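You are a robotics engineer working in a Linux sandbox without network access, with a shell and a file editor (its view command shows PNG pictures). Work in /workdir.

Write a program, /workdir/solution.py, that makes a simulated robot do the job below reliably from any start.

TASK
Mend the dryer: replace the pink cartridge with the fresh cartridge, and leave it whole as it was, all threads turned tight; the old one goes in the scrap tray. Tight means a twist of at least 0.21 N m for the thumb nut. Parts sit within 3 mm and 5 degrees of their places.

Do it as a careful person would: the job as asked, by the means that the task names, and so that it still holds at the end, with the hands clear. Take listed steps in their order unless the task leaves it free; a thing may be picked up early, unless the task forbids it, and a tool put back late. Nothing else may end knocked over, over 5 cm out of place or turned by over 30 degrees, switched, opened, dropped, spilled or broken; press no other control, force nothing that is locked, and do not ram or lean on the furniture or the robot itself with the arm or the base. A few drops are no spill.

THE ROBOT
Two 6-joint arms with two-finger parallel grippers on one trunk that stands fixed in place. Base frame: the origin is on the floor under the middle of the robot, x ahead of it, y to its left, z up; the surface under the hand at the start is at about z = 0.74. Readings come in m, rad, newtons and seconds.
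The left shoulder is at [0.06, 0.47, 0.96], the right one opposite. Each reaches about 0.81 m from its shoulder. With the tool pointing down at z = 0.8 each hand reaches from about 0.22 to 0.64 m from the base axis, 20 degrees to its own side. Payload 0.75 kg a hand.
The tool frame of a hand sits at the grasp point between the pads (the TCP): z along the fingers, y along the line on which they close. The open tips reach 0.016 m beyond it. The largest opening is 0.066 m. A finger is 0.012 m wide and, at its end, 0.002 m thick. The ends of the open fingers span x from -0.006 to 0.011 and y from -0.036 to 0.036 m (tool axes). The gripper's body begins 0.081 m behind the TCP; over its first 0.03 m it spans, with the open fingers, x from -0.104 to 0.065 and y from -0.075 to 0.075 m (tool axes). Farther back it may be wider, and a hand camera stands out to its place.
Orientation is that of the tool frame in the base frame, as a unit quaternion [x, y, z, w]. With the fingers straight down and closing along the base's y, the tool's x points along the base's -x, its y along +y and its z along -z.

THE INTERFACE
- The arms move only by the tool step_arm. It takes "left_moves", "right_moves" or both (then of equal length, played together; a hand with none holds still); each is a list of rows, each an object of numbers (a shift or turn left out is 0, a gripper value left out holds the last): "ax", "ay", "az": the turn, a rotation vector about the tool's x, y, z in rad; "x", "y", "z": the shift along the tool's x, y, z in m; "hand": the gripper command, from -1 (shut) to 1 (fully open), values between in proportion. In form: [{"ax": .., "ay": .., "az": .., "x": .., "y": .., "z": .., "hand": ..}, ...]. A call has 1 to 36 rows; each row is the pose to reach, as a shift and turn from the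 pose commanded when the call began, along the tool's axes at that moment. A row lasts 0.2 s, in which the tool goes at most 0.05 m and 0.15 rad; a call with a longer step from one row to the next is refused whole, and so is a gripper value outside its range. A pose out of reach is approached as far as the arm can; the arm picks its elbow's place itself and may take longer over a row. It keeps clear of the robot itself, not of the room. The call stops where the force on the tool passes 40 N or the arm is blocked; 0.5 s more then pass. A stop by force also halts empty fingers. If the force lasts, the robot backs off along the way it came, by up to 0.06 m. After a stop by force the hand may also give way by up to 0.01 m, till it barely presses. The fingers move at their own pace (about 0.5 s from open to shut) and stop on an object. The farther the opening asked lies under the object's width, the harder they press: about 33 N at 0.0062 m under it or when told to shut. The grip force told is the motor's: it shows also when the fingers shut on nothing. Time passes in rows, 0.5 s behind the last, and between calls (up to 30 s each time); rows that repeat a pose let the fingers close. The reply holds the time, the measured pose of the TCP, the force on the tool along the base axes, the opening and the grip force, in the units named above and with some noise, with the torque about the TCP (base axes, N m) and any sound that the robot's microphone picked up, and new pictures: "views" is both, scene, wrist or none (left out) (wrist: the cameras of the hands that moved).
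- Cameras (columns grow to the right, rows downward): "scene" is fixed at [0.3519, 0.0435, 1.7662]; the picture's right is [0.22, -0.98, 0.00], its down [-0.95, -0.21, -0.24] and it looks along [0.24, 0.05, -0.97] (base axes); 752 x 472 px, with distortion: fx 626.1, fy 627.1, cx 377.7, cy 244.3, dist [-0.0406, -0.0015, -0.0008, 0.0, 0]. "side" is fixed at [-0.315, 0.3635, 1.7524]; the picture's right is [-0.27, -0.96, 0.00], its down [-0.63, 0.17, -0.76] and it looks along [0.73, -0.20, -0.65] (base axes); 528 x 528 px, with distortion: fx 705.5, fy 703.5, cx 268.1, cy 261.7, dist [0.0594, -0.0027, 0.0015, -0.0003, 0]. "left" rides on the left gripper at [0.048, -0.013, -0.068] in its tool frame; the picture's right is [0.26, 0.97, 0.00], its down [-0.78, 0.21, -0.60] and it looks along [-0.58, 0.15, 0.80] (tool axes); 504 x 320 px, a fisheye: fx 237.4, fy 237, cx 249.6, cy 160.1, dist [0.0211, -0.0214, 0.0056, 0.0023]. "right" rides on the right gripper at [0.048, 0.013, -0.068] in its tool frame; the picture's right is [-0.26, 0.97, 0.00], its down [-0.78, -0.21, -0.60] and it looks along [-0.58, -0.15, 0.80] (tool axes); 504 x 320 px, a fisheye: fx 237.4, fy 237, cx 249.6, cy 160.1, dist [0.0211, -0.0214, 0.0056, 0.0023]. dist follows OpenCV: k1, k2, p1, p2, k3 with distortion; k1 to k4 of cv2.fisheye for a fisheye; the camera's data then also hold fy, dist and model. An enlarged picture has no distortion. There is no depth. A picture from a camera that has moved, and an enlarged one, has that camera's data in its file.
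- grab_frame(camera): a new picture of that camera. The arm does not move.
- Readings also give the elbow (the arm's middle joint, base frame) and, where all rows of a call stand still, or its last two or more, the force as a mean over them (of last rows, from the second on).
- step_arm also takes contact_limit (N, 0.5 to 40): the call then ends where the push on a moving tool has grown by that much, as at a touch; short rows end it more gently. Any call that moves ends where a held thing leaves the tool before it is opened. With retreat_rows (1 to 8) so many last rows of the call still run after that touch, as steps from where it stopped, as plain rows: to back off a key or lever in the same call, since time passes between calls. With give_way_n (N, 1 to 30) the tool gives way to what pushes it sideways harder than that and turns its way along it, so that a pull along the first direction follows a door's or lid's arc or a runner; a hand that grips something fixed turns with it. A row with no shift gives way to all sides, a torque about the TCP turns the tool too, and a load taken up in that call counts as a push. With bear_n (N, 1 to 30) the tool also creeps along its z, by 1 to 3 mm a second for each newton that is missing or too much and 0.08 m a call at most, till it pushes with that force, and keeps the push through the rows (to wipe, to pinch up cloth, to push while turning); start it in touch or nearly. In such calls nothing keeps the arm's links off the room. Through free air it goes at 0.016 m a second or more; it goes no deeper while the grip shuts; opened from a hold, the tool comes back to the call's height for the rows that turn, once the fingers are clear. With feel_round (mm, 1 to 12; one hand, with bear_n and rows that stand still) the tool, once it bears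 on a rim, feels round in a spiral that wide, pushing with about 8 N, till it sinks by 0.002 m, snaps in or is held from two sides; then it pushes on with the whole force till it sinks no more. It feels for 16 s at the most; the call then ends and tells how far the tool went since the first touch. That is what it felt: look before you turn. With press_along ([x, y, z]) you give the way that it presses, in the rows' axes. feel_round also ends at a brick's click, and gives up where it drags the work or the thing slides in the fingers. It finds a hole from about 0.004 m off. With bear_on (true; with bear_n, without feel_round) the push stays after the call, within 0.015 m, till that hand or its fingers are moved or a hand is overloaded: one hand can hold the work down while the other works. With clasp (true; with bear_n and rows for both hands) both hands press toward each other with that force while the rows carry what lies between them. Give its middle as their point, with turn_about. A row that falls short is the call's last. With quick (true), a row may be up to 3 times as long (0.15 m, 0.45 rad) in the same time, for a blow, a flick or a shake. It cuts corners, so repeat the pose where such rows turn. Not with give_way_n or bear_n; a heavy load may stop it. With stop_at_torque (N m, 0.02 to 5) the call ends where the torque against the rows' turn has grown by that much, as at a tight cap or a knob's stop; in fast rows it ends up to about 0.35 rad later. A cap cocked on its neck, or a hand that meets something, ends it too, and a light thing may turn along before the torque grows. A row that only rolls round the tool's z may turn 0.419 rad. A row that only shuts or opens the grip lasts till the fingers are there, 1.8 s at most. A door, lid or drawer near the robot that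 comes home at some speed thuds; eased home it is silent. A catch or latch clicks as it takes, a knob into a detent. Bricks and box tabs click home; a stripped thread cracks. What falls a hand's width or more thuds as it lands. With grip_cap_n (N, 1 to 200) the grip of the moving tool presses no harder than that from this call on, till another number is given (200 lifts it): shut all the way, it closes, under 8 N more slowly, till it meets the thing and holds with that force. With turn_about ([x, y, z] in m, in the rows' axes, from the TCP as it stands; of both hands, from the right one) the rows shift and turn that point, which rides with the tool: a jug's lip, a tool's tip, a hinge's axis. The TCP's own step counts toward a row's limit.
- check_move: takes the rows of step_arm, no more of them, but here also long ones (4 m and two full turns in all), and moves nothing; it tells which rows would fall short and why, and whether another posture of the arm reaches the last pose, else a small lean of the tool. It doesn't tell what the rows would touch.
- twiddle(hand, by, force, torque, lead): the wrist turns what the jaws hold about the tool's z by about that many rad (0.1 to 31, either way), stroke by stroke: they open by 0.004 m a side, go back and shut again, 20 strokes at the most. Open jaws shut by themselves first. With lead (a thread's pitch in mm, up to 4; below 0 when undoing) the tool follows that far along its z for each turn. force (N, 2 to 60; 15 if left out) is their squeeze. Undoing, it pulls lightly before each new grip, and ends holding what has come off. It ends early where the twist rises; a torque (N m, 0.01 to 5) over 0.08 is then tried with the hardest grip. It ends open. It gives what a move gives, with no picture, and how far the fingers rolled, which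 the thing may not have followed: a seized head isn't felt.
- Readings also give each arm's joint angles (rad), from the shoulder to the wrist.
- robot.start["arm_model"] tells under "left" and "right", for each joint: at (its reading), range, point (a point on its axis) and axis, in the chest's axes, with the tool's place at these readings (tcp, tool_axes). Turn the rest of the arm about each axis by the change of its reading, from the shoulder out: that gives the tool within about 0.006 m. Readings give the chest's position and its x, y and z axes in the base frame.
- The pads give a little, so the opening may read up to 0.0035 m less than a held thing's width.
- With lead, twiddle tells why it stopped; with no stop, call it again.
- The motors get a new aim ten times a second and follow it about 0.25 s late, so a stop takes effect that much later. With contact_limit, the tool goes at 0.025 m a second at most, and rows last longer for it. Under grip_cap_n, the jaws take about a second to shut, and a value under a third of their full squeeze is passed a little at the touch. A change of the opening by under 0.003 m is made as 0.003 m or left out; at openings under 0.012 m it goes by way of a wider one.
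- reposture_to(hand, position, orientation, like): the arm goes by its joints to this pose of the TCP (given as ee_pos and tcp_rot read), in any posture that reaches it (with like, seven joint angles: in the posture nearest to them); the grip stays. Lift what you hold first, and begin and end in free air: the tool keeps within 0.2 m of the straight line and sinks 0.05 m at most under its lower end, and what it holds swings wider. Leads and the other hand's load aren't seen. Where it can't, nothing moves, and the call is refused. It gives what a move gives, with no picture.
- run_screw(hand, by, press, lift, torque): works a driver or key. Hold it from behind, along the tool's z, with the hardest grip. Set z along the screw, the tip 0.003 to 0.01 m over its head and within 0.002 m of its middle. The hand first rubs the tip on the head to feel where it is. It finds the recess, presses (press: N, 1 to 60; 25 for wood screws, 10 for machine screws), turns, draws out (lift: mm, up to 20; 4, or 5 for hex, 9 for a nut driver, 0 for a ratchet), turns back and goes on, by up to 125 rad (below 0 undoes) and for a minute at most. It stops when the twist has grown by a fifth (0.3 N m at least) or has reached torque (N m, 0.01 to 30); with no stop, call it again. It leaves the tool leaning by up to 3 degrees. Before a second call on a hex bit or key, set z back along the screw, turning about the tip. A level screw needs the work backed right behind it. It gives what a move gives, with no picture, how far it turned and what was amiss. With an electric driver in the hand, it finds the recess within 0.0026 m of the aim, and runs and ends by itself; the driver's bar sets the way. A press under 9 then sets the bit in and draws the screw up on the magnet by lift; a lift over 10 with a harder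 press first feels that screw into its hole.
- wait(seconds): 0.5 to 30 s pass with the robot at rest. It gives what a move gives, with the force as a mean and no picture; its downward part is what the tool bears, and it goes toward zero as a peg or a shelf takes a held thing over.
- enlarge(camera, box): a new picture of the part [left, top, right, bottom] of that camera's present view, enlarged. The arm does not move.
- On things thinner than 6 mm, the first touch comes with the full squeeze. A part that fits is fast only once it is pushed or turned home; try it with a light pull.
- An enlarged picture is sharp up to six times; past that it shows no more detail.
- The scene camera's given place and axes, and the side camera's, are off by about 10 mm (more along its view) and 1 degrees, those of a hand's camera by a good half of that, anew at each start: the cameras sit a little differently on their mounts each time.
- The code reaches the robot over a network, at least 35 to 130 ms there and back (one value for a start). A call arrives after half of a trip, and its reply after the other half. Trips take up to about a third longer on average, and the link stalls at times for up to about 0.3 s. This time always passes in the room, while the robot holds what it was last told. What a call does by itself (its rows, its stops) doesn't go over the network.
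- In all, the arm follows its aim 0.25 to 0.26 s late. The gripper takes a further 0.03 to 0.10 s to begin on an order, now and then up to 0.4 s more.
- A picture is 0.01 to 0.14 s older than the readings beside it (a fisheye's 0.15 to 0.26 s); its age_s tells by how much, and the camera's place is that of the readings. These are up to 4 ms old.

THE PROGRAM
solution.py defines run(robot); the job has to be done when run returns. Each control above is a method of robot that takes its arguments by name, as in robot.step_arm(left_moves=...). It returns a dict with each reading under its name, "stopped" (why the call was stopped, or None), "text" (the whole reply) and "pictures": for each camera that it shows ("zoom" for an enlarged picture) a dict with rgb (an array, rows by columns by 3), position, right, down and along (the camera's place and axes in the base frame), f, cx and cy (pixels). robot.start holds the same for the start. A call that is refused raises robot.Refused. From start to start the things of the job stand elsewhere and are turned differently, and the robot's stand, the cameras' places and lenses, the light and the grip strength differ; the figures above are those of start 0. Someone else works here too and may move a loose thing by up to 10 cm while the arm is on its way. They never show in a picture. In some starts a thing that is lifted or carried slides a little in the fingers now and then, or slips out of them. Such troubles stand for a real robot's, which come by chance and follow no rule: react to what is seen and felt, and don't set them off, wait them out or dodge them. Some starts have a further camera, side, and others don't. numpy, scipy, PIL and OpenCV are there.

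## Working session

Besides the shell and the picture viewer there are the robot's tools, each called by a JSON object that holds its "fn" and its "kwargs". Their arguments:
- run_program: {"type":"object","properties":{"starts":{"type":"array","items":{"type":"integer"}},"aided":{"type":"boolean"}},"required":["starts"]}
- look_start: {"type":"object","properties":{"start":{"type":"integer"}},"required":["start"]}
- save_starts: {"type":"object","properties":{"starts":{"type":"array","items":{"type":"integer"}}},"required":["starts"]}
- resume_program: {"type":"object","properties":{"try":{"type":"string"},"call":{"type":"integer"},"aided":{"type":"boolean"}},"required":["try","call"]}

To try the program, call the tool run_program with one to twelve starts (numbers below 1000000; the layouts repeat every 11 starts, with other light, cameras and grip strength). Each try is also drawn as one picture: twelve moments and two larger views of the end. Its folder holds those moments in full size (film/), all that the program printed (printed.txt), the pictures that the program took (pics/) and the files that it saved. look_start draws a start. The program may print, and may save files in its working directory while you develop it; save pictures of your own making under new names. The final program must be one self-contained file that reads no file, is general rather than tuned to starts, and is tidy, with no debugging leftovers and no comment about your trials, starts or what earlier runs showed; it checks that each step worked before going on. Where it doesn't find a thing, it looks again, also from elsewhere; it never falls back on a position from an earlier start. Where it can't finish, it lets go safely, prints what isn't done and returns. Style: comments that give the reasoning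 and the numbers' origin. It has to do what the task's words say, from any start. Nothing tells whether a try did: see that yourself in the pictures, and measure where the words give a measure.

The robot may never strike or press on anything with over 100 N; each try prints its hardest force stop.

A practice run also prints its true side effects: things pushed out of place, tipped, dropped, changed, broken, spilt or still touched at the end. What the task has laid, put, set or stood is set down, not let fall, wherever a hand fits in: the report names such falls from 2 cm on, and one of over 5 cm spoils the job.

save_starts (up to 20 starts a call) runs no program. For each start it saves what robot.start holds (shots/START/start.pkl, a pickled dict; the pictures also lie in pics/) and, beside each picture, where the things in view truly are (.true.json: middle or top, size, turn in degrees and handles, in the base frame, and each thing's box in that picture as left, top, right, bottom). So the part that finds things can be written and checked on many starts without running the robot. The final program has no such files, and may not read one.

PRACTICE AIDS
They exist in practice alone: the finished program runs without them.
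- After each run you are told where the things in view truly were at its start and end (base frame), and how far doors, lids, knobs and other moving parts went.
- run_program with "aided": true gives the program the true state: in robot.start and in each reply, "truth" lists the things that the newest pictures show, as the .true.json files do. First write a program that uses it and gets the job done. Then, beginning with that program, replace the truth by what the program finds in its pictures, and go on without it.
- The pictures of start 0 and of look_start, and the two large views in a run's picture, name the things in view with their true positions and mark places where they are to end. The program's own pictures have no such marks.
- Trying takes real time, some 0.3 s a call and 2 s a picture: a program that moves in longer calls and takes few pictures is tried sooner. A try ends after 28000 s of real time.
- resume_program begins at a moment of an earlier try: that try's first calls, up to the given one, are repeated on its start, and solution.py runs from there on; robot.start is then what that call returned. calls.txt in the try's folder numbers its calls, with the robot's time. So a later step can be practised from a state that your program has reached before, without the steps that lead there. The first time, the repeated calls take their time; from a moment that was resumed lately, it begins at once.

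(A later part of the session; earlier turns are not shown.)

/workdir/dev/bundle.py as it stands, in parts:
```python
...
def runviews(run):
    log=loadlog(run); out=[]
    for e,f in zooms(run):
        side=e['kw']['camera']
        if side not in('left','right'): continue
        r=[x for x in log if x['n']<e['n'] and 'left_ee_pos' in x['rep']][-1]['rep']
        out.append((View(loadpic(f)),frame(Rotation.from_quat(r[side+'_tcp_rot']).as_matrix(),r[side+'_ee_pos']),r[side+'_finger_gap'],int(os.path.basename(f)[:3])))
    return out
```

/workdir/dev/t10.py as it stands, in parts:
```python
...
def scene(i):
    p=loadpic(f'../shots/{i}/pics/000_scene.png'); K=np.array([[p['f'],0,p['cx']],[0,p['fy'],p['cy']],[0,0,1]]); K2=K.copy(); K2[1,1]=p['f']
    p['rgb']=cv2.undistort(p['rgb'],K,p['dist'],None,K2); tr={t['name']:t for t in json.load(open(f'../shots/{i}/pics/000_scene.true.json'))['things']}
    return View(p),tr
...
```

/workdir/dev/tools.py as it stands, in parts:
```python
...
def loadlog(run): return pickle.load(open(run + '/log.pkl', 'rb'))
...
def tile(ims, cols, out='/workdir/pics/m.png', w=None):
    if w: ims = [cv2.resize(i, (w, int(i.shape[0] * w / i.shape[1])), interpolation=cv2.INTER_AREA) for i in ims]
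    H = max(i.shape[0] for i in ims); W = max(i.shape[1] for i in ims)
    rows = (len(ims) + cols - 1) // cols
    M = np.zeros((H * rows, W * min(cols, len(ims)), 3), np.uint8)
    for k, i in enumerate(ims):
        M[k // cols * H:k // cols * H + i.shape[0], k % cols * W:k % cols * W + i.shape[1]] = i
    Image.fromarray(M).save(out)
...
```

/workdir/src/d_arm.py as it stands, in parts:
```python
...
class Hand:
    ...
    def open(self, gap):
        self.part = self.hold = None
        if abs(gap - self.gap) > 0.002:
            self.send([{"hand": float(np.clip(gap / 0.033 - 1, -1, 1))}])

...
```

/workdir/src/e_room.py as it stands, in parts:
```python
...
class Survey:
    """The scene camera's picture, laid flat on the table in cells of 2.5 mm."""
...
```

```bash
cd /workdir && cat src/g_job.py; cat dev/mk.sh dev/foot.py dev/lib.py
```

```text
# ---------------------------------------------------------------- the job

class Job(Bench):
    SEEN = 0.3       # the least score that counts as found; true fits get 0.4 to 0.7
    PITCH = 0.00125  # the rod is an M8
    ROLL = 2.7       # a stroke goes from -ROLL to ROLL of the wrist's 3.05

    def __init__(self, robot):
        super().__init__(Hand(robot, "left"), Hand(robot, "right"))
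        self.robot = robot

    # ---- finding things

    def whole_dryer(self):
        return ([piece.raised(0) for piece in BASE[:3]] + [lathe([(28, 24), (28, 114)])]
                + [piece.raised(part.seat) for part in (self.lid, self.nut) for piece in part.shape])

    def look_round(self):
        """Finds dryer, fresh cartridge, tray and leaflet with the scene camera."""
        height, width = self.robot.start["pictures"]["scene"]["rgb"].shape[:2]
        for hand in (self.left, self.right):
            self.park(hand)
        picture = self.robot.enlarge(camera="scene", box=[0, 0, width, height])["pictures"]["zoom"]
        top = self.survey = Survey(View(picture))
        yaws = np.arange(8) * np.pi / 8
        navy = (top.blue > 0.12) & (top.light < -0.45) & (top.red < 0.08)
        self.dryer = top.find(self.whole_dryer(), top.islands(navy, 0.05, 0.024), yaws)
        if self.dryer is None:
            raise Trouble("the dryer is not to be seen")
        blue = (top.blue > 0.3) & (top.red < -0.1) & (norm(top.grid - self.dryer[:2, 3], axis=2) > 0.065)
        self.fresh.pose = top.find(self.fresh.shape, top.islands(blue, 0.02, 0.04))
        self.fresh.unsure = 0.008
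        self.tray = top.find(TRAY, top.islands(top.blue < -0.5, 0.06, 0.02, 1), yaws)
        self.leaflet = top.leaflet(self.dryer[:3, 3])
        for part in (self.nut, self.lid, self.jacket, self.pink):
            part.pose, part.on_rod = self.seat(part).pose, True
        if self.fresh.pose is None or self.tray is None:
            raise Trouble("the fresh cartridge or the tray is not to be seen")

    def meet_dryer(self):
        """Finds the dryer with the hand camera.  It is bolted down, so it is the landmark from now on."""
        hand = self.left
        hand.find_eye()
        out = self.dryer[:3, 3] - hand.chain.shoulder
        axes = tool_axes(np.arctan2(out[1], out[0]))
        self.travel(hand, frame(axes, self.dryer[:3, 3] + 0.22 * UP + 0.04 * axes[:, 0]))
        view, doubt = hand.look(0.55, 0.1), spread(0.02, 0.02, 0.003, 0.001, 0.001, 0.04)
        # From far off the square base looks the same after a quarter turn.
        found = max((hand.sight(view, self.whole_dryer(), self.dryer @ standing(np.zeros(3), yaw), doubt,
                                tries=24, reach=60) for yaw in (0, np.pi / 2)), key=lambda s: s.score)
        if found.score < self.SEEN:
            raise Trouble("the hand camera does not find the dryer")
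        # Once the dryer is the landmark, all that is left unsure is what the picture leaves open.
        self.offset = found.pose[:3, 3] - self.dryer[:3, 3]
        self.dryer = standing(found.pose[:3, 3], np.arctan2(found.pose[1, 0], found.pose[0, 0]))
        hand.believe(found._replace(doubt=spread(0.001, 0.001, 0.001, 0.005, 0.005, 0.005)))
        self.tray = moved(self.tray, self.offset)
        for part in self.parts:
            part.pose = self.seat(part).pose if part.on_rod else moved(part.pose, self.offset)

    def sight_dryer(self, hand, view):
        mounted = [(part.pose, part.hull) for part in self.parts if part.on_rod and part is not hand.part]
        found = hand.sight(view, BASE, self.dryer, np.zeros((6, 6)), mounted)
        if found.score > self.SEEN:
            hand.believe(found)
        return found.score > self.SEEN

    def sight_part(self, hand, part, view, doubt=None):
        """Looks for a part where it should be, and takes the news if it is there."""
        if part.on_rod:
            self.sight_dryer(hand, view)
        if doubt is None:
            doubt = on_table(part.unsure)
            doubt[2, 2] = (0.004 if part is self.nut and part.on_rod else 0.001)**2
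        others = [(other.pose, other.hull) for other in self.parts
                  if other is not part and not (other.on_rod and part.on_rod)]
        found = hand.sight(view, part.shape, part.pose, doubt, others)
        if found.score < self.SEEN:
            return False
        hand.believe(found)
        part.pose, part.unsure = found.pose, 0.001 if part.on_rod else 0.002
        return True

    def sight_hold(self, hand, view):
        """Measures how the part sits in the fingers: the pads centre it, but it can slide and swing between them."""
        for play in (1, 3):
            about_pads = carry_over(inv(hand.hold) @ frame(None, (0, 0, 0.013)))
            doubt = spread(0.002 * play, 0.0007, 0.003 * play, 0.015, 0.06 * play, 0.01)
            doubt = about_pads @ doubt @ about_pads.T + spread(0, 0, 0, 0, 0, 0.4)
            fit = match(view, hand.part.shape, inv(hand.eye) @ hand.hold, doubt, hand.in_the_way()[:1],
                        tries=16 * play)
            if fit.score > self.SEEN + 0.05 * (play == 1):
                hand.hold = hand.eye @ fit.pose
                return
        raise Trouble(f"the {hand.part.name} is not to be seen in the fingers")

    def search(self, hand, part):
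        raise Trouble(f"the {part.name} is not where it was")

    # ---- picking up

    def pick(self, hand, part, lean):
        """Takes a part and lifts it clear.  False if it stood elsewhere, which calls for a new plan."""
        if not hand.eye_known:
            hand.find_eye()
        hold = nominal_hold(part, lean)
        place = self.place_of(part)
        grasp = self.posture(hand, part, hold, place).tool
        hand.open(self.opening(part))
        self.travel(hand, backed(grasp, self.standoff(part) + 2 * part.unsure))
        for distance in (self.standoff(part) - 0.012, 0):
            before = part.pose
            if not self.sight_part(hand, part, hand.look()):
                hand.line(backed(grasp, self.standoff(part)))
                self.search(hand, part)
                return False
            grasp = self.retarget(grasp, before, part.pose)
            if distance:
                hand.line(backed(grasp, distance))
                hand.settle(backed(grasp, distance), within=0.0015)
                hand.line(grasp)
        hand.settle(grasp, within=0.0005 if part is self.nut else 0.001)
        if part is self.nut and part.on_rod:
            self.unscrew(hand, grasp)
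        else:
            self.pinch(hand, part)
        self.raise_part(hand, place)
        return True

    @staticmethod
    def retarget(tool, before, after):
        """The tool pose moved along with a round part, whose turn about its own axis does not matter."""
        rotation = swing(before[:3, 2], after[:3, 2])
        return frame(rotation @ tool[:3, :3], after[:3, 3] + rotation @ (tool[:3, 3] - before[:3, 3]))

    def pinch(self, hand, part):
        hold = inv(hand.pose) @ part.pose
        hand.shut()
        if not -0.005 < hand.gap - part.width < 0.002:  # the pads give by up to 3.5 mm
            raise Trouble(f"the fingers did not close on the {part.name}")
        hold[1, 3] -= apply(hold, UP * part.grip)[1]
        hand.part, hand.hold = part, hold

    def raise_part(self, hand, place):
        part = hand.part
        foot = place.pose[:3, 3] + UP * self.lift(part, place)
        for _ in range(3):
            rise = foot[2] - (hand.pose @ hand.hold)[2, 3]
            if rise < 0.004:
                break
            goal = moved(hand.pose, foot - (hand.pose @ hand.hold)[:3, 3] if place.kind == "rod" else UP * rise)
            hand.line(goal, 0.008)
            self.sight_hold(hand, hand.look())
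        part.on_rod = False

    # ---- putting down

    def lower(self, hand, goal, stride):
        """Goes straight down to the goal, unless something bears the part first.  The force reading
        is swamped by friction, so a touch shows as the hand staying behind, about 1.5 N per mm."""
        aim = hand.pose[2, 3]
        while aim > goal[2, 3] + 1e-4:
            aim = max(goal[2, 3], min(aim, hand.pose[2, 3] + 0.001) - stride)
            hand.line(moved(goal, UP * (aim - goal[2, 3])), 0.005, pressing=True)
            if hand.pose[2, 3] - aim > 0.003:
                return False
        return True

    def let_go(self, hand):
        part = hand.part
        hand.relax()
        part.pose = hand.pose @ hand.hold
        hand.open(self.opening(part))
        hand.line(backed(hand.pose, self.standoff(part)))

    def set_down(self, hand, place):
        part = hand.part
        posture = self.posture(hand, part, hand.hold, place)
        if not posture:
            raise Trouble(f"the {part.name} sits too crooked in the fingers for its place")
        self.travel(hand, moved(posture.tool, UP * self.lift(part, place)))
        before = posture.tool @ hand.hold
        self.sight_hold(hand, hand.look())
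        tool = self.retarget(posture.tool, posture.tool @ hand.hold, before)
        hand.line(moved(tool, UP * 0.014))
        if self.lower(hand, moved(tool, -UP * 0.02), 0.0025):
            raise Trouble(f"nothing bears the {part.name}")
        self.let_go(hand)
        part.pose, part.unsure = standing(np.r_[part.pose[:2, 3], place.pose[2, 3]]), 0.002
        if not self.sight_part(hand, part, hand.look()):
            self.search(hand, part)

    # ---- onto the rod

    def over_rod(self, hand, tool, height):
        """The tool pose, turned as little as may be, that holds the part upright on the rod's axis."""
        return self.retarget(tool, tool @ hand.hold, moved(self.dryer, UP * height))

    def line_up(self, hand, tool, height, shift):
        """Brings the part's foot over the rod, looking until the camera has nothing more to correct."""
        for _ in range(4):
            tool = self.over_rod(hand, tool, height)
            hand.line(moved(tool, shift))
            hand.settle(moved(tool, shift), hand.hold[:3, 3], 0.0004)
            view = hand.look()
            self.sight_hold(hand, view)
            self.sight_dryer(hand, view)
            miss = (hand.pose @ hand.hold)[:2, 3] - self.dryer[:2, 3] - shift[:2]
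            if norm(miss) < 0.0006:
                break
        return tool

    def mount(self, hand):
        part = hand.part
        posture = self.posture(hand, part, hand.hold, self.seat(part))
        if not posture:
            raise Trouble(f"the {part.name} sits too crooked in the fingers for the rod")
        # From beside the rod the camera sees the rod's tip, which the part hides later.
        tool = self.over_rod(hand, posture.tool, self.OVER_ROD)
        self.travel(hand, moved(tool, tool[:3, :2] @ (-0.005, -0.045 * np.sign(hand.eye[1, 3]))))
        view = hand.look()
        self.sight_hold(hand, view)
        if not self.sight_dryer(hand, view):
            raise Trouble("the rod is not to be seen")
        hand.line(self.over_rod(hand, tool, self.OVER_ROD))
        for attempt in range(7):
            shift = 0.001 * (attempt > 0) * np.array([np.cos(attempt * 2.1), np.sin(attempt * 2.1), 0])
            tool = self.line_up(hand, tool, ROD_TOP + 0.004, shift)
            if part is self.nut:
                if self.start_thread(hand, moved(self.over_rod(hand, tool, ROD_TOP), shift)):
                    return
            elif self.lower(hand, moved(self.over_rod(hand, tool, ROD_TOP - 0.009), shift), 0.002):
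                break
        else:
            raise Trouble(f"the {part.name} does not go onto the rod")
        for attempt in range(5):
            shift = 0.0012 * (attempt > 0) * np.array([np.cos(attempt * 1.6), np.sin(attempt * 1.6), 0])
            home = moved(self.over_rod(hand, tool, part.seat), shift)
            if self.lower(hand, moved(home, UP * 0.011), 0.009):
                hand.settle(moved(home, UP * 0.011), hand.hold[:3, 3])
                self.lower(hand, moved(home, -UP * 0.008), 0.002)
            if hand.pose[2, 3] - home[2, 3] < 0.0025:
                break
            hand.line(moved(home, UP * (hand.pose[2, 3] - home[2, 3] + 0.004)))
        self.let_go(hand)
        part.pose, part.on_rod = self.seat(part).pose, True
        self.sight_part(hand, part, hand.look(), spread(0.0015, 0.0015, 0.004, 0.03, 0.03, 0.5))

    # ---- the thread

    def wind_to(self, hand, roll, stride=0.4, **options):
        return hand.roll(hand.joints[5] - roll, stride, **options)

    def centre_on_nut(self, hand, height):
        """Sets the open hand upright on the rod's axis, with the nut's foot at this height."""
        tool = frame(swing(hand.pose[:3, 2], -UP) @ hand.pose[:3, :3])
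        tool = moved(tool, self.dryer[:3, 3] + UP * (height + nominal_hold(self.nut, 0)[2, 3]))
        hand.settle(tool)
        self.nut.pose = moved(self.dryer, UP * height)

    def comes_away(self, hand):
        """Pulls with 6 mm of the arm's spring.  On the thread the nut gives 0.4 mm at most."""
        start = hand.pose
        hand.line(moved(start, UP * 0.006), pressing=True)
        if hand.pose[2, 3] - start[2, 3] > 0.002:
            return True
        hand.relax()
        return False

    def unscrew(self, hand, grasp):
        height = self.nut.pose[2, 3] - self.dryer[2, 3]
        for _ in range(14):  # it takes six turns, or seven strokes
            hand.open(self.nut.width + 0.012)
            hand.check_hold(self.wind_to(hand, -self.ROLL))
            self.centre_on_nut(hand, height)
            self.pinch(hand, self.nut)
            hand.check_hold(self.wind_to(hand, self.ROLL))
            if self.comes_away(hand):
                return
            height = min(height + self.PITCH * self.ROLL / np.pi, ROD_TOP - 0.002)
        raise Trouble("the nut does not come off")

    def start_thread(self, hand, tool):
        raise Trouble("thread")

    # ---- the whole

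    def bring(self, part, goal):
        """Gets a part onto the "table", into the "tray" or onto the "rod", by way of the table if need be."""
        for _ in range(10):
            place = self.place_of(part)
            if place.kind == goal:
                return
            targets = self.tray_places() if goal == "tray" else [self.seat(part)]
            leg = goal != "table" and self.leg(part, place, targets) or self.stopover(part, targets)
            self.park(self.right if leg.hand is self.left else self.left)
            if not self.pick(leg.hand, part, leg.lean):
                continue
            if leg.place.kind == "rod":
                self.mount(leg.hand)
            else:
                self.set_down(leg.hand, leg.place)
        raise Trouble(f"the {part.name} would not go to the {goal}")

    def work(self):
        self.look_round()
        self.meet_dryer()
        for part in (self.nut, self.lid, self.jacket):
            self.bring(part, "table")
        self.bring(self.pink, "tray")
        for part in (self.fresh, self.jacket, self.lid, self.nut):
            self.bring(part, "rod")
        for hand in (self.left, self.right):
            self.park(hand)


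def run(robot):
    job = Job(robot)
    try:
        job.work()
    except Trouble as trouble:
        print("Not done:", trouble)
#!/bin/sh
# mk.sh [extra.py]: development build;  mk.sh final: the clean program
cd /workdir; if [ "$1" = final ]; then cat src/[a-z]_*.py > solution.py; else cat src/[a-z]_*.py dev/foot.py ${1:+dev/$1} > solution.py; fi; python3 -m py_compile solution.py


# ================= development only
import pickle, sys, time, os, traceback
np.set_printoptions(precision=2, suppress=True, linewidth=190)
class Rec:
    def __init__(s, robot):
        s.r = robot; s.start = robot.start; s.Refused = robot.Refused; s.n = 0; s.log = []; s.truth = {}; s.clock = 0
        s._add('start', {}, robot.start)
    def _add(s, name, kw, rep):
        d = {k: v for k, v in rep.items() if k != 'pictures'}
        d['pictures'] = {c: {k: v for k, v in p.items() if k != 'rgb'} for c, p in rep.get('pictures', {}).items()}
        s.log.append(dict(n=s.n, name=name, kw=kw, rep=d, tag='')); s.clock = rep.get('clock', s.clock)
        if rep.get('stopped'): print('   [%d] STOP' % s.n, rep['stopped'])
        for k in rep:
            if 'sound' in k and rep[k]: print('   [%d] SOUND' % s.n, rep[k])
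    def __getattr__(s, name):
        f = getattr(s.r, name)
        def g(**kw):
            s.n += 1; rep = f(**kw); s._add(name, kw, rep); return rep
        return g
REC = JOB = None
def _draw(view, shape, pose, blockers, label):
    if not hasattr(view, 'dbg'):
        view.dbg = np.ascontiguousarray((255 * (view.rgb / 255) ** .7).astype(np.uint8)); view.name = 'dbg/%03d.jpg' % REC.n; view.k = 0
        cv2.putText(view.dbg, str(REC.n), (440, 14), 0, .5, (255, 255, 0), 1)
    rim = outline(view, shape, pose, blockers)
    if len(rim.points):
        px = view.project(apply(pose, rim.points)); o, m = edges_across(view, px, rim, 4)
        for q, w in zip(px, (m * np.exp(-.5 * o ** 2)).max(1)):
            cv2.circle(view.dbg, tuple(np.round(q * 8).astype(int)), 7, (0, 255, 0) if w > .3 else (255, 0, 0), -1, cv2.LINE_AA, 3)
    view.k += 1; cv2.putText(view.dbg, label, (4, 14 * view.k), 0, .45, (0, 0, 0), 1); cv2.imwrite(view.name, view.dbg[..., ::-1])
def _name(shape):
    for p in JOB.parts:
        if p.shape is shape: return p.name.split()[0]
    return 'base' if shape is BASE else 'tray' if shape is TRAY else 'fingers' if len(shape) == 2 else 'dryer'
_match = match
def match(view, shape, expected, doubt, blockers=(), **k):
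    f = _match(view, shape, expected, doubt, blockers, **k)
    if k.get('tries', 8):
        d = untwist(inv(expected) @ f.pose); d = np.r_[(f.pose - expected)[:3, 3] * 1000, np.degrees(angle_between(f.pose[:3, 2], expected[:3, 2]))]
        print('      [%d] fit %s %.2f' % (REC.n, _name(shape), f.score), d.round(1)); _draw(view, shape, f.pose, blockers, '%s %.2f' % (_name(shape), f.score))
    return f
def _fmt(a):
    if isinstance(a, Hand): return a.side[0].upper()
    if isinstance(a, Part): return a.name.split()[0]
    if isinstance(a, Leg): return 'Leg(%.2f %s lean %.0f %s)' % (a.cost, a.hand.side, np.degrees(a.lean), _fmt(a.place))
    if isinstance(a, Place): return a.kind + _fmt(a.pose)
    if isinstance(a, np.ndarray): return str((a[:3, 3] * 1000).round(1) if a.shape == (4, 4) else (a * 1000).round(1) if a.ndim == 1 else '')
    if isinstance(a, float): return '%.4f' % a
    if isinstance(a, (list, View)): return ''
    return str(a)
def _wrap(cls, name, after=None, before=False):
    f = getattr(cls, name, None)
    if f is None: return
    def g(self, *a, **k):
        if before: print('[%d t%.0f] %s' % (REC.n, REC.clock, name), *map(_fmt, a), flush=True)
        t = time.process_time(); r = f(self, *a, **k)
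        if after: print('    [%d] %s ->' % (REC.n, name), _fmt(r), after(self, *a), '(%.0fs)' % (time.process_time() - t) if time.process_time() - t > 3 else '', flush=True)
        return r
    setattr(cls, name, g)
def _foot(j, h, *a):
    if not h.part: return 'tcp', ((h.pose[:3, 3] - j.dryer[:3, 3]) * 1000).round(1).tolist()
    P = h.pose @ h.hold; return 'foot %s tilt %s' % (((P[:3, 3] - j.dryer[:3, 3]) * 1000).round(1), np.degrees(P[:2, 2]).round(1))
for n in ('bring', 'pick', 'set_down', 'mount', 'search', 'unscrew', 'start_thread', 'tighten', 'recover'): _wrap(Job, n, before=True)
_wrap(Job, 'stopover', lambda j, *a: '')
_wrap(Job, 'sight_hold', lambda j, h, v: 'pinch %s tilt %s gap %.1f' % ((apply(h.hold, UP * h.part.grip) * 1000).round(1), np.degrees(h.hold[:2, 2]).round(1), h.gap * 1000))
_wrap(Job, 'sight_part', lambda j, h, p, *a: '%s %s tilt %.1f err %s' % (_fmt(p), ((p.pose[:3, 3] - j.dryer[:3, 3]) * 1000).round(1), np.degrees(angle_between(p.pose[:3, 2], UP)), (h.error * [1e3, 1e3, 1e3, 57.3, 57.3, 57.3]).round(1)))
_wrap(Job, 'sight_dryer', lambda j, h, v: 'err %s' % (h.error * [1e3, 1e3, 1e3, 57.3, 57.3, 57.3]).round(2))
for n in ('lower', 'line_up', 'comes_away'): _wrap(Job, n, _foot)
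_run = run
def run(robot):
    global REC, JOB
    REC = Rec(robot); out = sys.stdout; sys.stdout = open('out.txt', 'w'); os.makedirs('dbg', exist_ok=True)
    init = Job.__init__
    def grab(self, r):
        global JOB
        JOB = self; init(self, r)
    Job.__init__ = grab
    bring = Job.bring
    def saving(self, part, goal):
        rs = self.robot; self.robot = self.left.robot = self.right.robot = None; sv = self.survey
        state = dict(parts=[(p.pose, p.on_rod, p.unsure) for p in self.parts], dryer=self.dryer, tray=self.tray, offset=self.offset, leaflet=[p.points for p in self.leaflet],
                     hands=[{k: getattr(h, k) for k in ('command', 'eye', 'eye_known', 'error', 'fixes')} for h in (self.left, self.right)], start=REC.start)
        self.robot = self.left.robot = self.right.robot = rs
        pickle.dump(state, open('state_%d.pkl' % REC.n, 'wb'))
        if not os.path.exists('survey.pkl'): pickle.dump(dict(rgb=sv.view.rgb.astype(np.uint8), f=sv.view.f, cx=sv.view.centre[0], cy=sv.view.centre[1], position=sv.view.pose[:3, 3], right=sv.view.pose[:3, 0], down=sv.view.pose[:3, 1], along=sv.view.pose[:3, 2]), open('survey.pkl', 'wb'))
        return bring(self, part, goal)
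    Job.bring = saving
    try: (globals().get('main') or _run)(REC)
    except Exception: print(traceback.format_exc()); raise
    finally:
        pickle.dump(REC.log, open('log.pkl', 'wb')); print('cpu %.0f' % time.process_time()); sys.stdout.flush(); sys.stdout = out
        print(''.join([l for l in open('out.txt') if not l.startswith((' ', '['))][-6:]))
def restore(robot, run, n):
    st = pickle.load(open('/workdir/runs/%s/state_%d.pkl' % (run, n), 'rb'))
    now = robot.step_arm(left_moves=[dict(x=0.)], right_moves=[dict(x=0.)])
    robot.start = st['start']; j = Job(robot)
    j.survey = Survey(View(pickle.load(open('/workdir/runs/%s/survey.pkl' % run, 'rb'))))
    for p, v in zip(j.parts, st['parts']): p.pose, p.on_rod, p.unsure = v
    j.dryer, j.tray, j.offset, j.leaflet = st['dryer'], st['tray'], st['offset'], [Piece(p * 1000) for p in st['leaflet']]
    for h, d in zip((j.left, j.right), st['hands']): h.__dict__.update(d); h.take_readings(now)
    return j
import sys, glob, time
from tools import *
for f in sorted(glob.glob('/workdir/src/[a-g]_*.py')): exec(compile(open(f).read(), f, 'exec'))
def draw(view, shape, pose, blockers=(), img=None, z=1.0, gamma=0.7):
    if img is None: img = cv2.resize((255*(view.rgb/255)**gamma).astype(np.uint8), None, fx=z, fy=z, interpolation=cv2.INTER_CUBIC)
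    rim = outline(view, shape, pose, blockers)
    if not len(rim.points): return img
    px = view.project(apply(pose, rim.points)); o, m = edges_across(view, px, rim, 4)
    s = (m*np.exp(-.5*o**2)).max(1)
    for q, w in zip(px, s):
        cv2.circle(img, tuple(np.round(((q+.5)*z-.5)*8).astype(int)), 8, (0,255,0) if w>.3 else (255,0,0), -1, cv2.LINE_AA, 3)
    return img
```

View /workdir/start0/pics/000_scene.png

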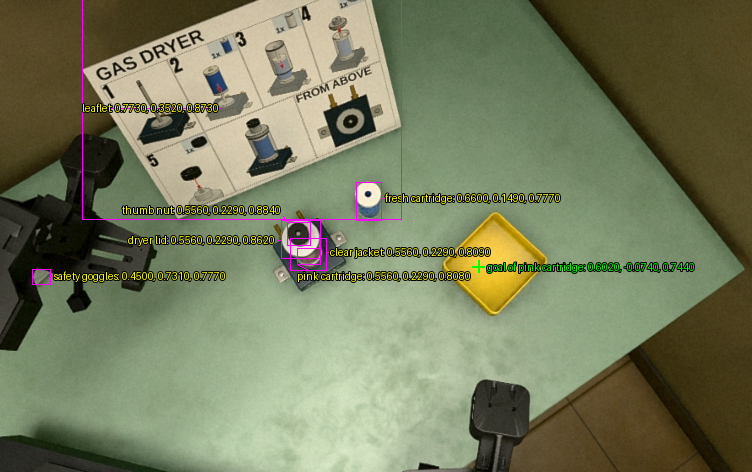

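```bash
cd /workdir && dev/mk.sh && cat dev/tools.py && ls runs
```

```text
import numpy as np, json, pickle, cv2, glob, os
from PIL import Image
np.set_printoptions(precision=4, suppress=True, linewidth=170)
def loadpic(path):
    d = json.load(open(path[:-4] + '.json'))
    for k in ('position', 'right', 'down', 'along', 'dist'):
        if k in d: d[k] = np.array(d[k], float)
    d['rgb'] = np.array(Image.open(path).convert('RGB'))
    return d
def loadlog(run): return pickle.load(open(run + '/log.pkl', 'rb'))
def back(p, uv, z):
    d = p['along'] + p['right'] * (uv[0] - p['cx']) / p['f'] + p['down'] * (uv[1] - p['cy']) / p['f']
    return p['position'] + d * (z - p['position'][2]) / d[2]
def tile(ims, cols, out='/workdir/pics/m.png', w=None):
    if w: ims = [cv2.resize(i, (w, int(i.shape[0] * w / i.shape[1])), interpolation=cv2.INTER_AREA) for i in ims]
    H = max(i.shape[0] for i in ims); W = max(i.shape[1] for i in ims)
    rows = (len(ims) + cols - 1) // cols
    M = np.zeros((H * rows, W * min(cols, len(ims)), 3), np.uint8)
    for k, i in enumerate(ims):
        M[k // cols * H:k // cols * H + i.shape[0], k % cols * W:k % cols * W + i.shape[1]] = i
    Image.fromarray(M).save(out)
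def zooms(run):
    log = loadlog(run); fs = sorted(glob.glob(run + '/pics/*_zoom.png'), key=lambda f: int(os.path.basename(f).split('_')[0]))
    es = [e for e in log if e['name'] == 'enlarge']
    return list(zip(es, fs[len(fs) - len(es):]))
002_start0
003_start0
003_start3
004_start0
005_start0
006_start4
006_start6
006_start9
007_start0
008_start0
009_start0
010_start0
```

{"fn": "run_program", "kwargs": {"starts": [3]}}

```text
start 3: the program ran to its end; ended at 4 s after 2 calls; force stops 1, the hardest at 46 N; side effects: none; picture: runs/011_start3/film.png
truly, at the start (base frame, m): fresh cartridge middle [0.384, 0.252, 0.777], turned -173.0 degrees; clear jacket middle [0.45, 0.334, 0.809], turned -45.0 degrees; dryer lid middle [0.45, 0.334, 0.862], turned -45.0 degrees; thumb nut middle [0.45, 0.334, 0.884], turned -45.0 degrees; pink cartridge middle [0.45, 0.334, 0.808], turned -45.0 degrees; gel tray top [0.346, 0.027, 0.744], turned -31.0 degrees; leaflet middle [0.581, 0.511, 0.873], turned -30.0 degrees
truly, at the end (base frame, m): fresh cartridge middle [0.384, 0.252, 0.777], turned -173.0 degrees; clear jacket middle [0.45, 0.334, 0.809], turned -45.0 degrees; dryer lid middle [0.45, 0.334, 0.862], turned -45.0 degrees; thumb nut middle [0.45, 0.334, 0.884], turned -45.0 degrees; pink cartridge middle [0.45, 0.334, 0.808], turned -45.0 degrees; gel tray top [0.346, 0.027, 0.744], turned -31.0 degrees; safety goggles middle [0.344, 0.836, 0.777], turned -30.0 degrees; leaflet middle [0.581, 0.511, 0.873], turned -30.0 degrees
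Not done: the right arm was stopped: stopped in row 6 (right hand): the force on the tool passed its limit at 46 N (the readings are from after the stop); the commanded pose is now the measured one
cpu 1
```

```bash
cd /workdir && cat runs/011_start3/out.txt; cat runs/011_start3/calls.txt | cut -c1-300; cat > dev/t13.py <<'E'
from tools import *
import sys
log = loadlog('/workdir/runs/'+sys.argv[1])
for e in log[:4]:
    r=e['rep']; print(e['n'], e['name'], {k:np.round(r[k],3).tolist() for k in r if k.startswith('right_') })
    for k,v in e['kw'].items():
        if 'moves' in k:
            for row in v: print(k, np.round(list(row.values()),3))
E
cd dev && python3 t13.py 011_start3
```

```text
   [2] STOP stopped in row 6 (right hand): the force on the tool passed its limit at 46 N (the readings are from after the stop); the commanded pose is now the measured one
Not done: the right arm was stopped: stopped in row 6 (right hand): the force on the tool passed its limit at 46 N (the readings are from after the stop); the commanded pose is now the measured one
cpu 1
1 2.7 s step_arm
2 4.4 s step_arm
0 start {'right_ee_pos': [0.298, -0.47, 1.035], 'right_tcp_rot': [0.003, 1.0, 0.001, -0.009], 'right_ft_force': [-0.3, 0.8, 0.7], 'right_ft_torque': [0.01, -0.02, 0.02], 'right_finger_gap': 0.066, 'right_gripper_force': 0.0, 'right_joint angles': [-0.002, -0.384, 0.0, 2.04, 0.002, 1.503, 0.003], 'right_elbow': [0.003, -0.47, 1.26]}
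1 step_arm {'right_ee_pos': [0.298, -0.47, 1.035], 'right_tcp_rot': [0.003, 1.0, 0.001, -0.008], 'right_ft_force': [1.0, 0.2, 0.7], 'right_ft_torque': [-0.02, 0.11, 0.0], 'right_finger_gap': 0.066, 'right_gripper_force': 0.0, 'right_joint angles': [-0.002, -0.384, 0.0, 2.04, 0.002, 1.503, 0.003], 'right_elbow': [0.003, -0.47, 1.26]}
left_moves [-0.009  0.028  0.001  0.002 -0.002 -0.09 ]
left_moves [-0.012  0.057  0.001  0.003 -0.005 -0.181]
left_moves [-0.013  0.087  0.001  0.005 -0.008 -0.272]
left_moves [-0.01   0.116  0.001  0.008 -0.011 -0.362]
left_moves [-0.006  0.139  0.002  0.009 -0.014 -0.431]
left_moves [ 0.004  0.159  0.018  0.006 -0.026 -0.499]
left_moves [ 0.003  0.159  0.043  0.006 -0.026 -0.499]
left_moves [ 0.003  0.159  0.064  0.006 -0.026 -0.499]
left_moves [ 0.003  0.159  0.074  0.007 -0.026 -0.499]
left_moves [ 0.003  0.159  0.074  0.007 -0.026 -0.499]
2 step_arm {'right_ee_pos': [0.315, -0.525, 1.072], 'right_tcp_rot': [0.092, 0.996, 0.011, -0.016], 'right_ft_force': [-4.2, 0.6, 3.4], 'right_ft_torque': [-0.2, -0.79, 0.08], 'right_finger_gap': 0.066, 'right_gripper_force': 0.1, 'right_joint angles': [-0.227, -0.302, 0.0, 1.85, 0.019, 1.63, -0.044], 'right_elbow': [0.028, -0.463, 1.264]}
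right_moves [ 0.001  0.    -0.029 -0.    -0.009 -0.   ]
right_moves [-0.011 -0.025 -0.035 -0.002  0.005  0.094]
right_moves [-0.021 -0.052 -0.035  0.    -0.005  0.19 ]
right_moves [-0.026 -0.08  -0.035 -0.001 -0.009  0.285]
right_moves [-0.028 -0.109 -0.035 -0.001 -0.012  0.38 ]
right_moves [-0.028 -0.134 -0.034 -0.001 -0.015  0.456]
right_moves [-0.027 -0.146 -0.034 -0.001 -0.016  0.494]
right_moves [-0.027 -0.146 -0.034 -0.001 -0.016  0.494]
```

View /workdir/runs/011_start3/film.png

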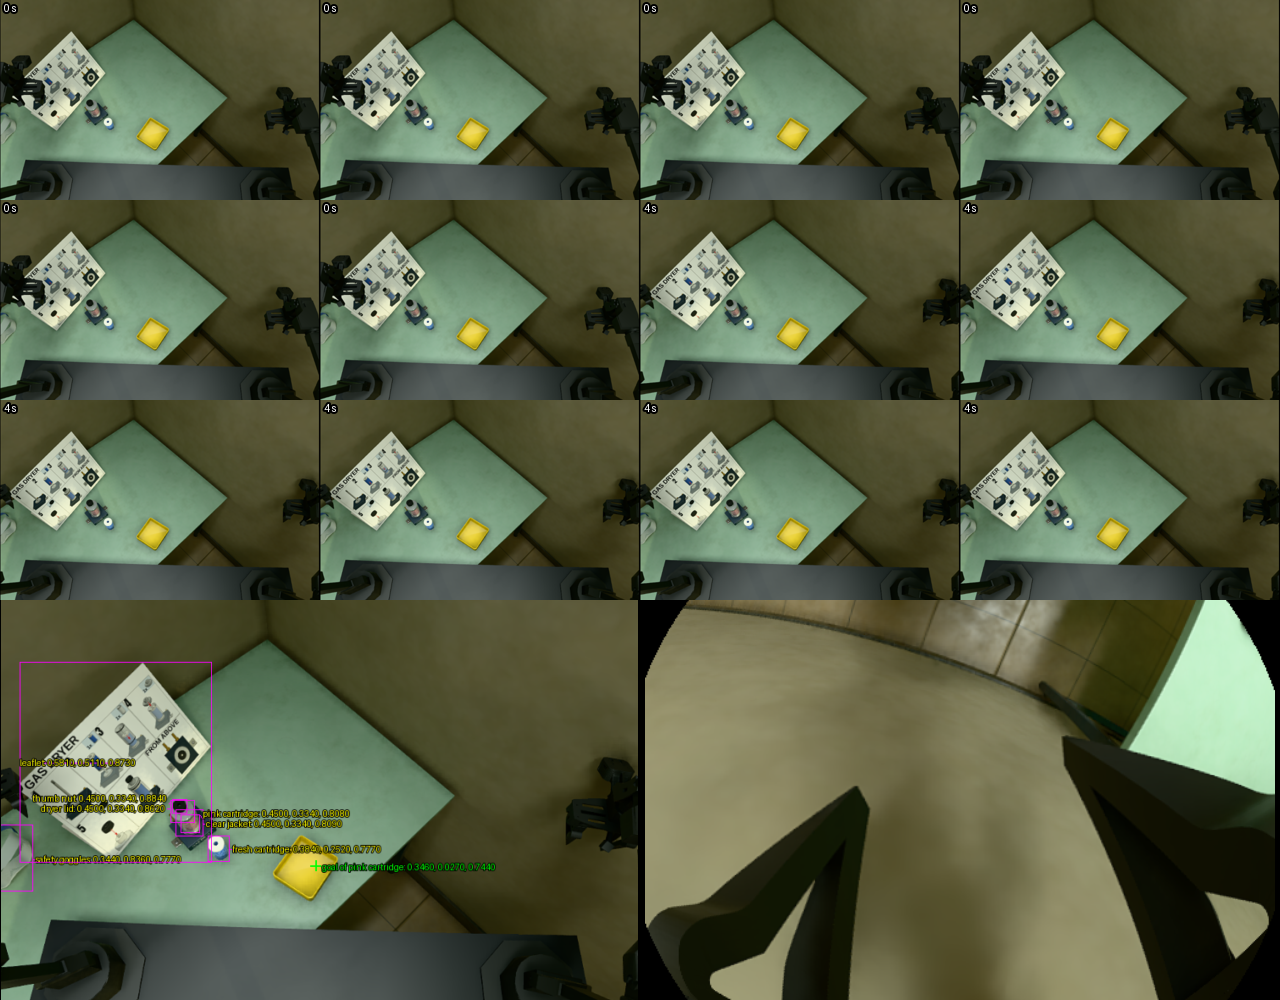

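```bash
cd /workdir && cat dev/t11.py && cat > dev/t14.py <<'E'
from lib import *
ims=[]
for s in range(11):
    st = pickle.load(open('/workdir/shots/%d/start.pkl'%s,'rb'))
    print(s, np.round(st['left_ee_pos'],3), np.round(st['right_ee_pos'],3), np.round(st['right_elbow'],3), np.round(st['right_joint angles'],2), list(st['pictures']))
    im = st['pictures']['scene']['rgb'].copy(); cv2.putText(im,str(s),(5,30),0,1,(255,255,0),2); ims.append(im)
tile(ims,3,w=520)
E
cd dev && python3 t14.py
```

```text
from t10 import *
FULL=[p.raised(0,i<3) for i,p in enumerate(BASE)]+[p.raised(.108) for p in LID]+[p.raised(.136) for p in NUT]+[lathe([(28,24),(28,114)])]
ims=[]
for i in range(20):
    V,tr=scene(i); t=time.time(); S=Survey(V)
    pl=S.islands((S.blue>.12)&(S.light<-.45)&(S.red<.08),.05,.024); D=S.find(FULL,pl,np.arange(8)*np.pi/8)
    if D is None: print(i,'no dryer'); continue
    away=norm(S.grid-D[:2,3],axis=2)>.065
    F=S.find(cartridge(BLUE),S.islands((S.blue>.3)&(S.red<-.1)&away,.02,.04))
    Tr=S.find(TRAY,S.islands(S.blue<-.5,.06,.02,1),np.arange(8)*np.pi/8)
    lf=S.leaflet(D[:3,3]); e=D[:2,3]-tr.get('thumb nut',dict(centre=[0,0]))['centre'][:2]
    g=lambda P,n,k='centre': None if P is None or n not in tr else ((P[:2,3]-e-tr[n][k][:2])*1000).round()
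    yaw=lambda P: None if P is None else round(np.degrees(np.arctan2(P[1,0],P[0,0]))%180-180)
    print(i,(e*1000).round(),yaw(D),'fresh',g(F,'fresh cartridge'),'tray',g(Tr,'gel tray','top'),yaw(Tr),tr.get('gel tray',{}).get('yaw'),'leaf',(lf[0].points.mean(0)[:2]-e-tr['leaflet']['centre'][:2]).round(2) if lf and 'leaflet' in tr else len(lf),'%.1fs'%(time.time()-t))
    im=V.rgb.astype(np.uint8).copy(); px=V.project(apply(inv(V.pose),np.c_[S.grid[S.bare][::3],np.full(len(S.grid[S.bare][::3]),.74)])).astype(int); im[px[:,1],px[:,0]]=(0,255,255)
    for P,sh in ((D,FULL),(F,cartridge(BLUE)),(Tr,TRAY)):
        if P is not None: draw(V,sh,inv(V.pose)@P,img=im)
    if lf: q=V.project(apply(inv(V.pose),lf[0].points))[[0,1,5,4]]; cv2.polylines(im,[q.astype(np.int32)],True,(255,0,255),2)
    ims.append(im)
tile([ims[i] for i in (1,2,3,5,6,7,8,9,10,13,15,19)],4,w=500)
0 [0.434 0.399 1.064] [ 0.282 -0.06   1.091] [ 0.147 -0.31   1.206] [1.07 0.44 0.   0.84 0.   1.88 1.06] ['scene', 'right', 'left', 'side']
1 [0.327 0.261 1.04 ] [ 0.287 -0.032  1.038] [ 0.153 -0.29   1.19 ] [1.09 0.52 0.   0.88 0.   1.76 1.09] ['scene', 'right', 'left', 'side']
2 [0.359 0.341 1.085] [ 0.287 -0.025  1.038] [ 0.155 -0.284  1.183] [1.1  0.56 0.   0.83 0.   1.78 1.09] ['scene', 'right', 'left', 'side']
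3 [0.326 0.454 1.145] [ 0.298 -0.47   1.035] [ 0.003 -0.47   1.26 ] [-0.   -0.38  0.    2.04  0.    1.5   0.  ] ['scene', 'right', 'left', 'side']
4 [0.324 0.378 1.147] [ 0.395 -0.471  1.034] [ 0.1   -0.47   1.263] [-0.   -0.06  0.    1.73 -0.    1.49  0.  ] ['scene', 'right', 'left', 'side']
5 [0.29  0.205 1.127] [ 0.287 -0.019  1.038] [ 0.157 -0.277  1.176] [1.1  0.59 0.   0.78 0.   1.8  1.1 ] ['scene', 'right', 'left', 'side']
6 [0.267 0.324 1.168] [ 0.287 -0.014  1.037] [ 0.159 -0.272  1.171] [1.11 0.61 0.   0.73 0.   1.82 1.1 ] ['scene', 'right', 'left', 'side']
7 [0.323 0.389 1.116] [ 0.287 -0.014  1.038] [ 0.159 -0.272  1.171] [1.11 0.61 0.   0.74 0.   1.82 1.1 ] ['scene', 'right', 'left', 'side']
8 [0.314 0.278 1.108] [ 0.287 -0.011  1.037] [ 0.16  -0.269  1.168] [1.11 0.63 0.   0.71 0.   1.83 1.1 ] ['scene', 'right', 'left', 'side']
9 [0.385 0.443 1.07 ] [ 0.287 -0.017  1.038] [ 0.158 -0.275  1.174] [1.11 0.6  0.   0.76 0.   1.81 1.1 ] ['scene', 'right', 'left', 'side']
10 [0.377 0.429 1.098] [ 0.287 -0.004  1.038] [ 0.163 -0.26   1.157] [1.12 0.68 0.   0.62 0.   1.87 1.11] ['scene', 'right', 'left', 'side']
```

View /workdir/pics/m.png

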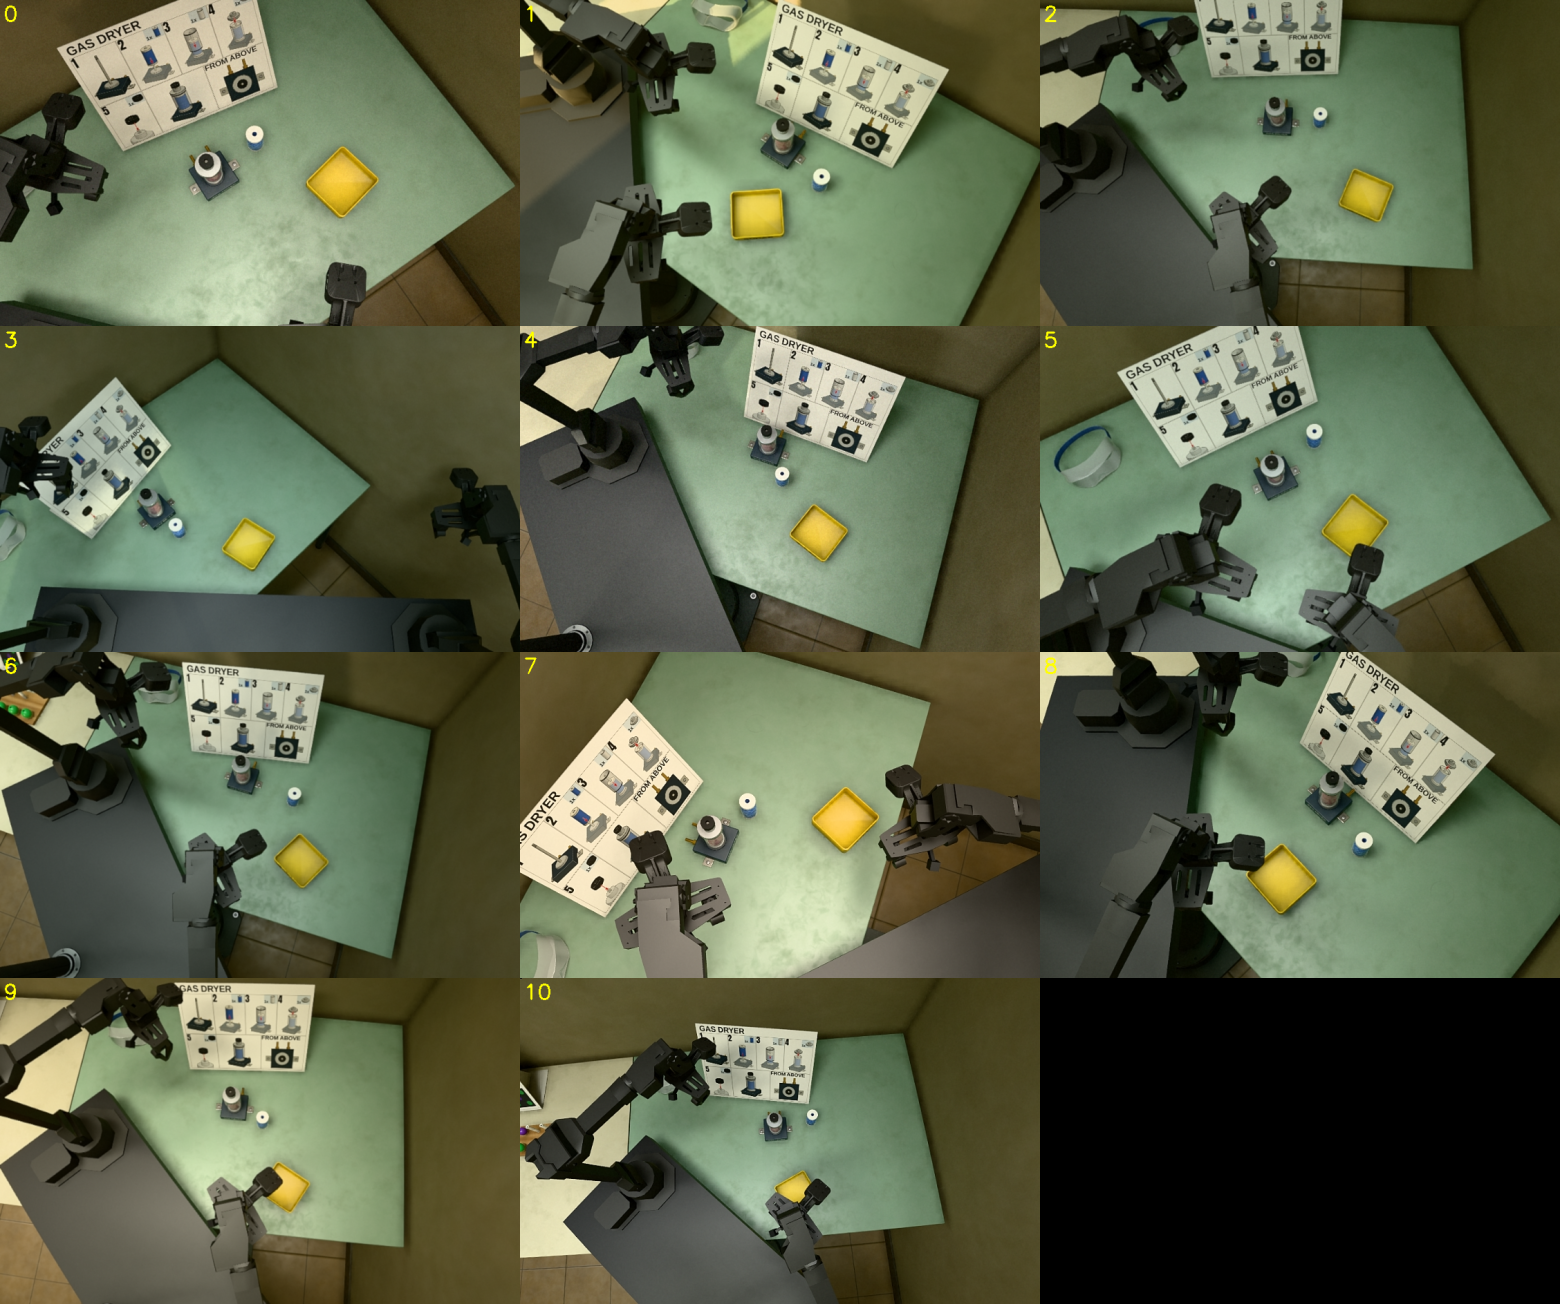

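```bash
cd /workdir && cat dev/t10.py; cat > dev/t15.py <<'E'
from lib import *
for s in range(20):
    st = pickle.load(open('/workdir/shots/%d/start.pkl'%s,'rb'))
    import t10
    V,tr=t10.scene(s); S=Survey(V)
    n,lab=cv2.connectedComponents(S.bare.astype(np.uint8))
    pts=S.grid[S.bare]
    out=[]
    for a in (np.radians(45),np.radians(-45)):
        d=np.array([np.cos(a),np.sin(a)]); v=pts@d
        out.append((v.max().round(3), np.percentile(v,99.8).round(3)))
    print(s,out,'dryer',[round(float(np.array(tr['thumb nut']['centre'][:2])@np.array([np.cos(a),np.sin(a)])),3) for a in np.radians([45,-45])] if 'thumb nut' in tr else '')
E
cd dev && python3 t15.py
```

```text
from lib import *
def scene(i):
    p=loadpic(f'../shots/{i}/pics/000_scene.png'); K=np.array([[p['f'],0,p['cx']],[0,p['fy'],p['cy']],[0,0,1]]); K2=K.copy(); K2[1,1]=p['f']
    p['rgb']=cv2.undistort(p['rgb'],K,p['dist'],None,K2); tr={t['name']:t for t in json.load(open(f'../shots/{i}/pics/000_scene.true.json'))['things']}
    return View(p),tr
if __name__=='__main__':
  for i in range(20):
    V,tr=scene(i); im=cv2.GaussianBlur(V.rgb,(0,0),.8)+8; ch=np.dstack([np.log(im[...,1]/im[...,0]),np.log(im[...,1]/im[...,2]),np.log(im[...,1])])
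    P=V.on_level(np.dstack(np.meshgrid(np.arange(752),np.arange(472))),.74); m=(abs(P[...,0]-.5)<.2)&(abs(P[...,1]-.15)<.3); t=np.median(ch[m],0); d=ch-t
    def reg(n,k):
        if n not in tr or 'box' not in tr[n]: return None
        l,u,r,b=tr[n]['box']; return d[max(0,u-k):b+k,max(0,l-k):r+k].reshape(-1,3)
    f=reg('fresh cartridge',0); j=reg('clear jacket',12); lf=reg('leaflet',-45)
    tb=d[m&(abs(d[...,0])<.2)&(abs(d[...,1])<.3)&(d[...,2]>-.6)]
    print(i,t.round(2),'tab',np.percentile(tb[:,:2],[3,97],axis=0).T.ravel().round(2),'blue',np.median(f[np.argsort(f[:,1])[:30]],0).round(2),'base',np.median(j[np.argsort(j[:,1])[:len(j)//5]],0).round(2),'leaf',np.median(lf,0).round(2), tr.get('gel tray',{}).get('size'))
0 [(np.float64(0.923), np.float64(0.91)), (np.float64(0.85), np.float64(0.845))] dryer [0.555, 0.231]
1 [(np.float64(0.953), np.float64(0.939)), (np.float64(0.845), np.float64(0.841))] dryer [0.554, 0.232]
2 [(np.float64(0.969), np.float64(0.962)), (np.float64(0.841), np.float64(0.834))] dryer [0.554, 0.232]
3 [(np.float64(0.951), np.float64(0.94)), (np.float64(0.636), np.float64(0.635))] dryer [0.554, 0.082]
4 [(np.float64(0.946), np.float64(0.939)), (np.float64(0.734), np.float64(0.73))] dryer [0.555, 0.132]
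5 [(np.float64(0.935), np.float64(0.932)), (np.float64(0.838), np.float64(0.836))] dryer [0.554, 0.232]
6 [(np.float64(0.946), np.float64(0.939)), (np.float64(0.744), np.float64(0.742))] dryer [0.555, 0.132]
7 [(np.float64(1.006), np.float64(0.999)), (np.float64(0.773), np.float64(0.769))] dryer [0.605, 0.182]
8 [(np.float64(0.946), np.float64(0.932)), (np.float64(0.771), np.float64(0.765))] dryer [0.555, 0.182]
9 [(np.float64(0.942), np.float64(0.93)), (np.float64(0.762), np.float64(0.753))] dryer [0.555, 0.132]
10 [(np.float64(0.939), np.float64(0.932)), (np.float64(0.792), np.float64(0.79))] dryer [0.555, 0.182]
11 [(np.float64(0.944), np.float64(0.939)), (np.float64(0.845), np.float64(0.84))] dryer [0.554, 0.232]
12 [(np.float64(0.939), np.float64(0.935)), (np.float64(0.827), np.float64(0.822))] dryer [0.554, 0.232]
13 [(np.float64(0.995), np.float64(0.988)), (np.float64(0.833), np.float64(0.826))] dryer [0.554, 0.232]
14 [(np.float64(0.946), np.float64(0.942)), (np.float64(0.652), np.float64(0.649))] dryer [0.555, 0.081]
15 [(np.float64(0.919), np.float64(0.916)), (np.float64(0.728), np.float64(0.725))] dryer [0.555, 0.132]
16 [(np.float64(0.948), np.float64(0.94)), (np.float64(0.818), np.float64(0.815))] dryer [0.555, 0.231]
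17 [(np.float64(0.958), np.float64(0.951)), (np.float64(0.727), np.float64(0.719))] dryer [0.555, 0.132]
18 [(np.float64(1.018), np.float64(1.009)), (np.float64(0.797), np.float64(0.794))] dryer [0.605, 0.182]
19 [(np.float64(0.94), np.float64(0.932)), (np.float64(0.773), np.float64(0.769))] dryer [0.555, 0.182]
```

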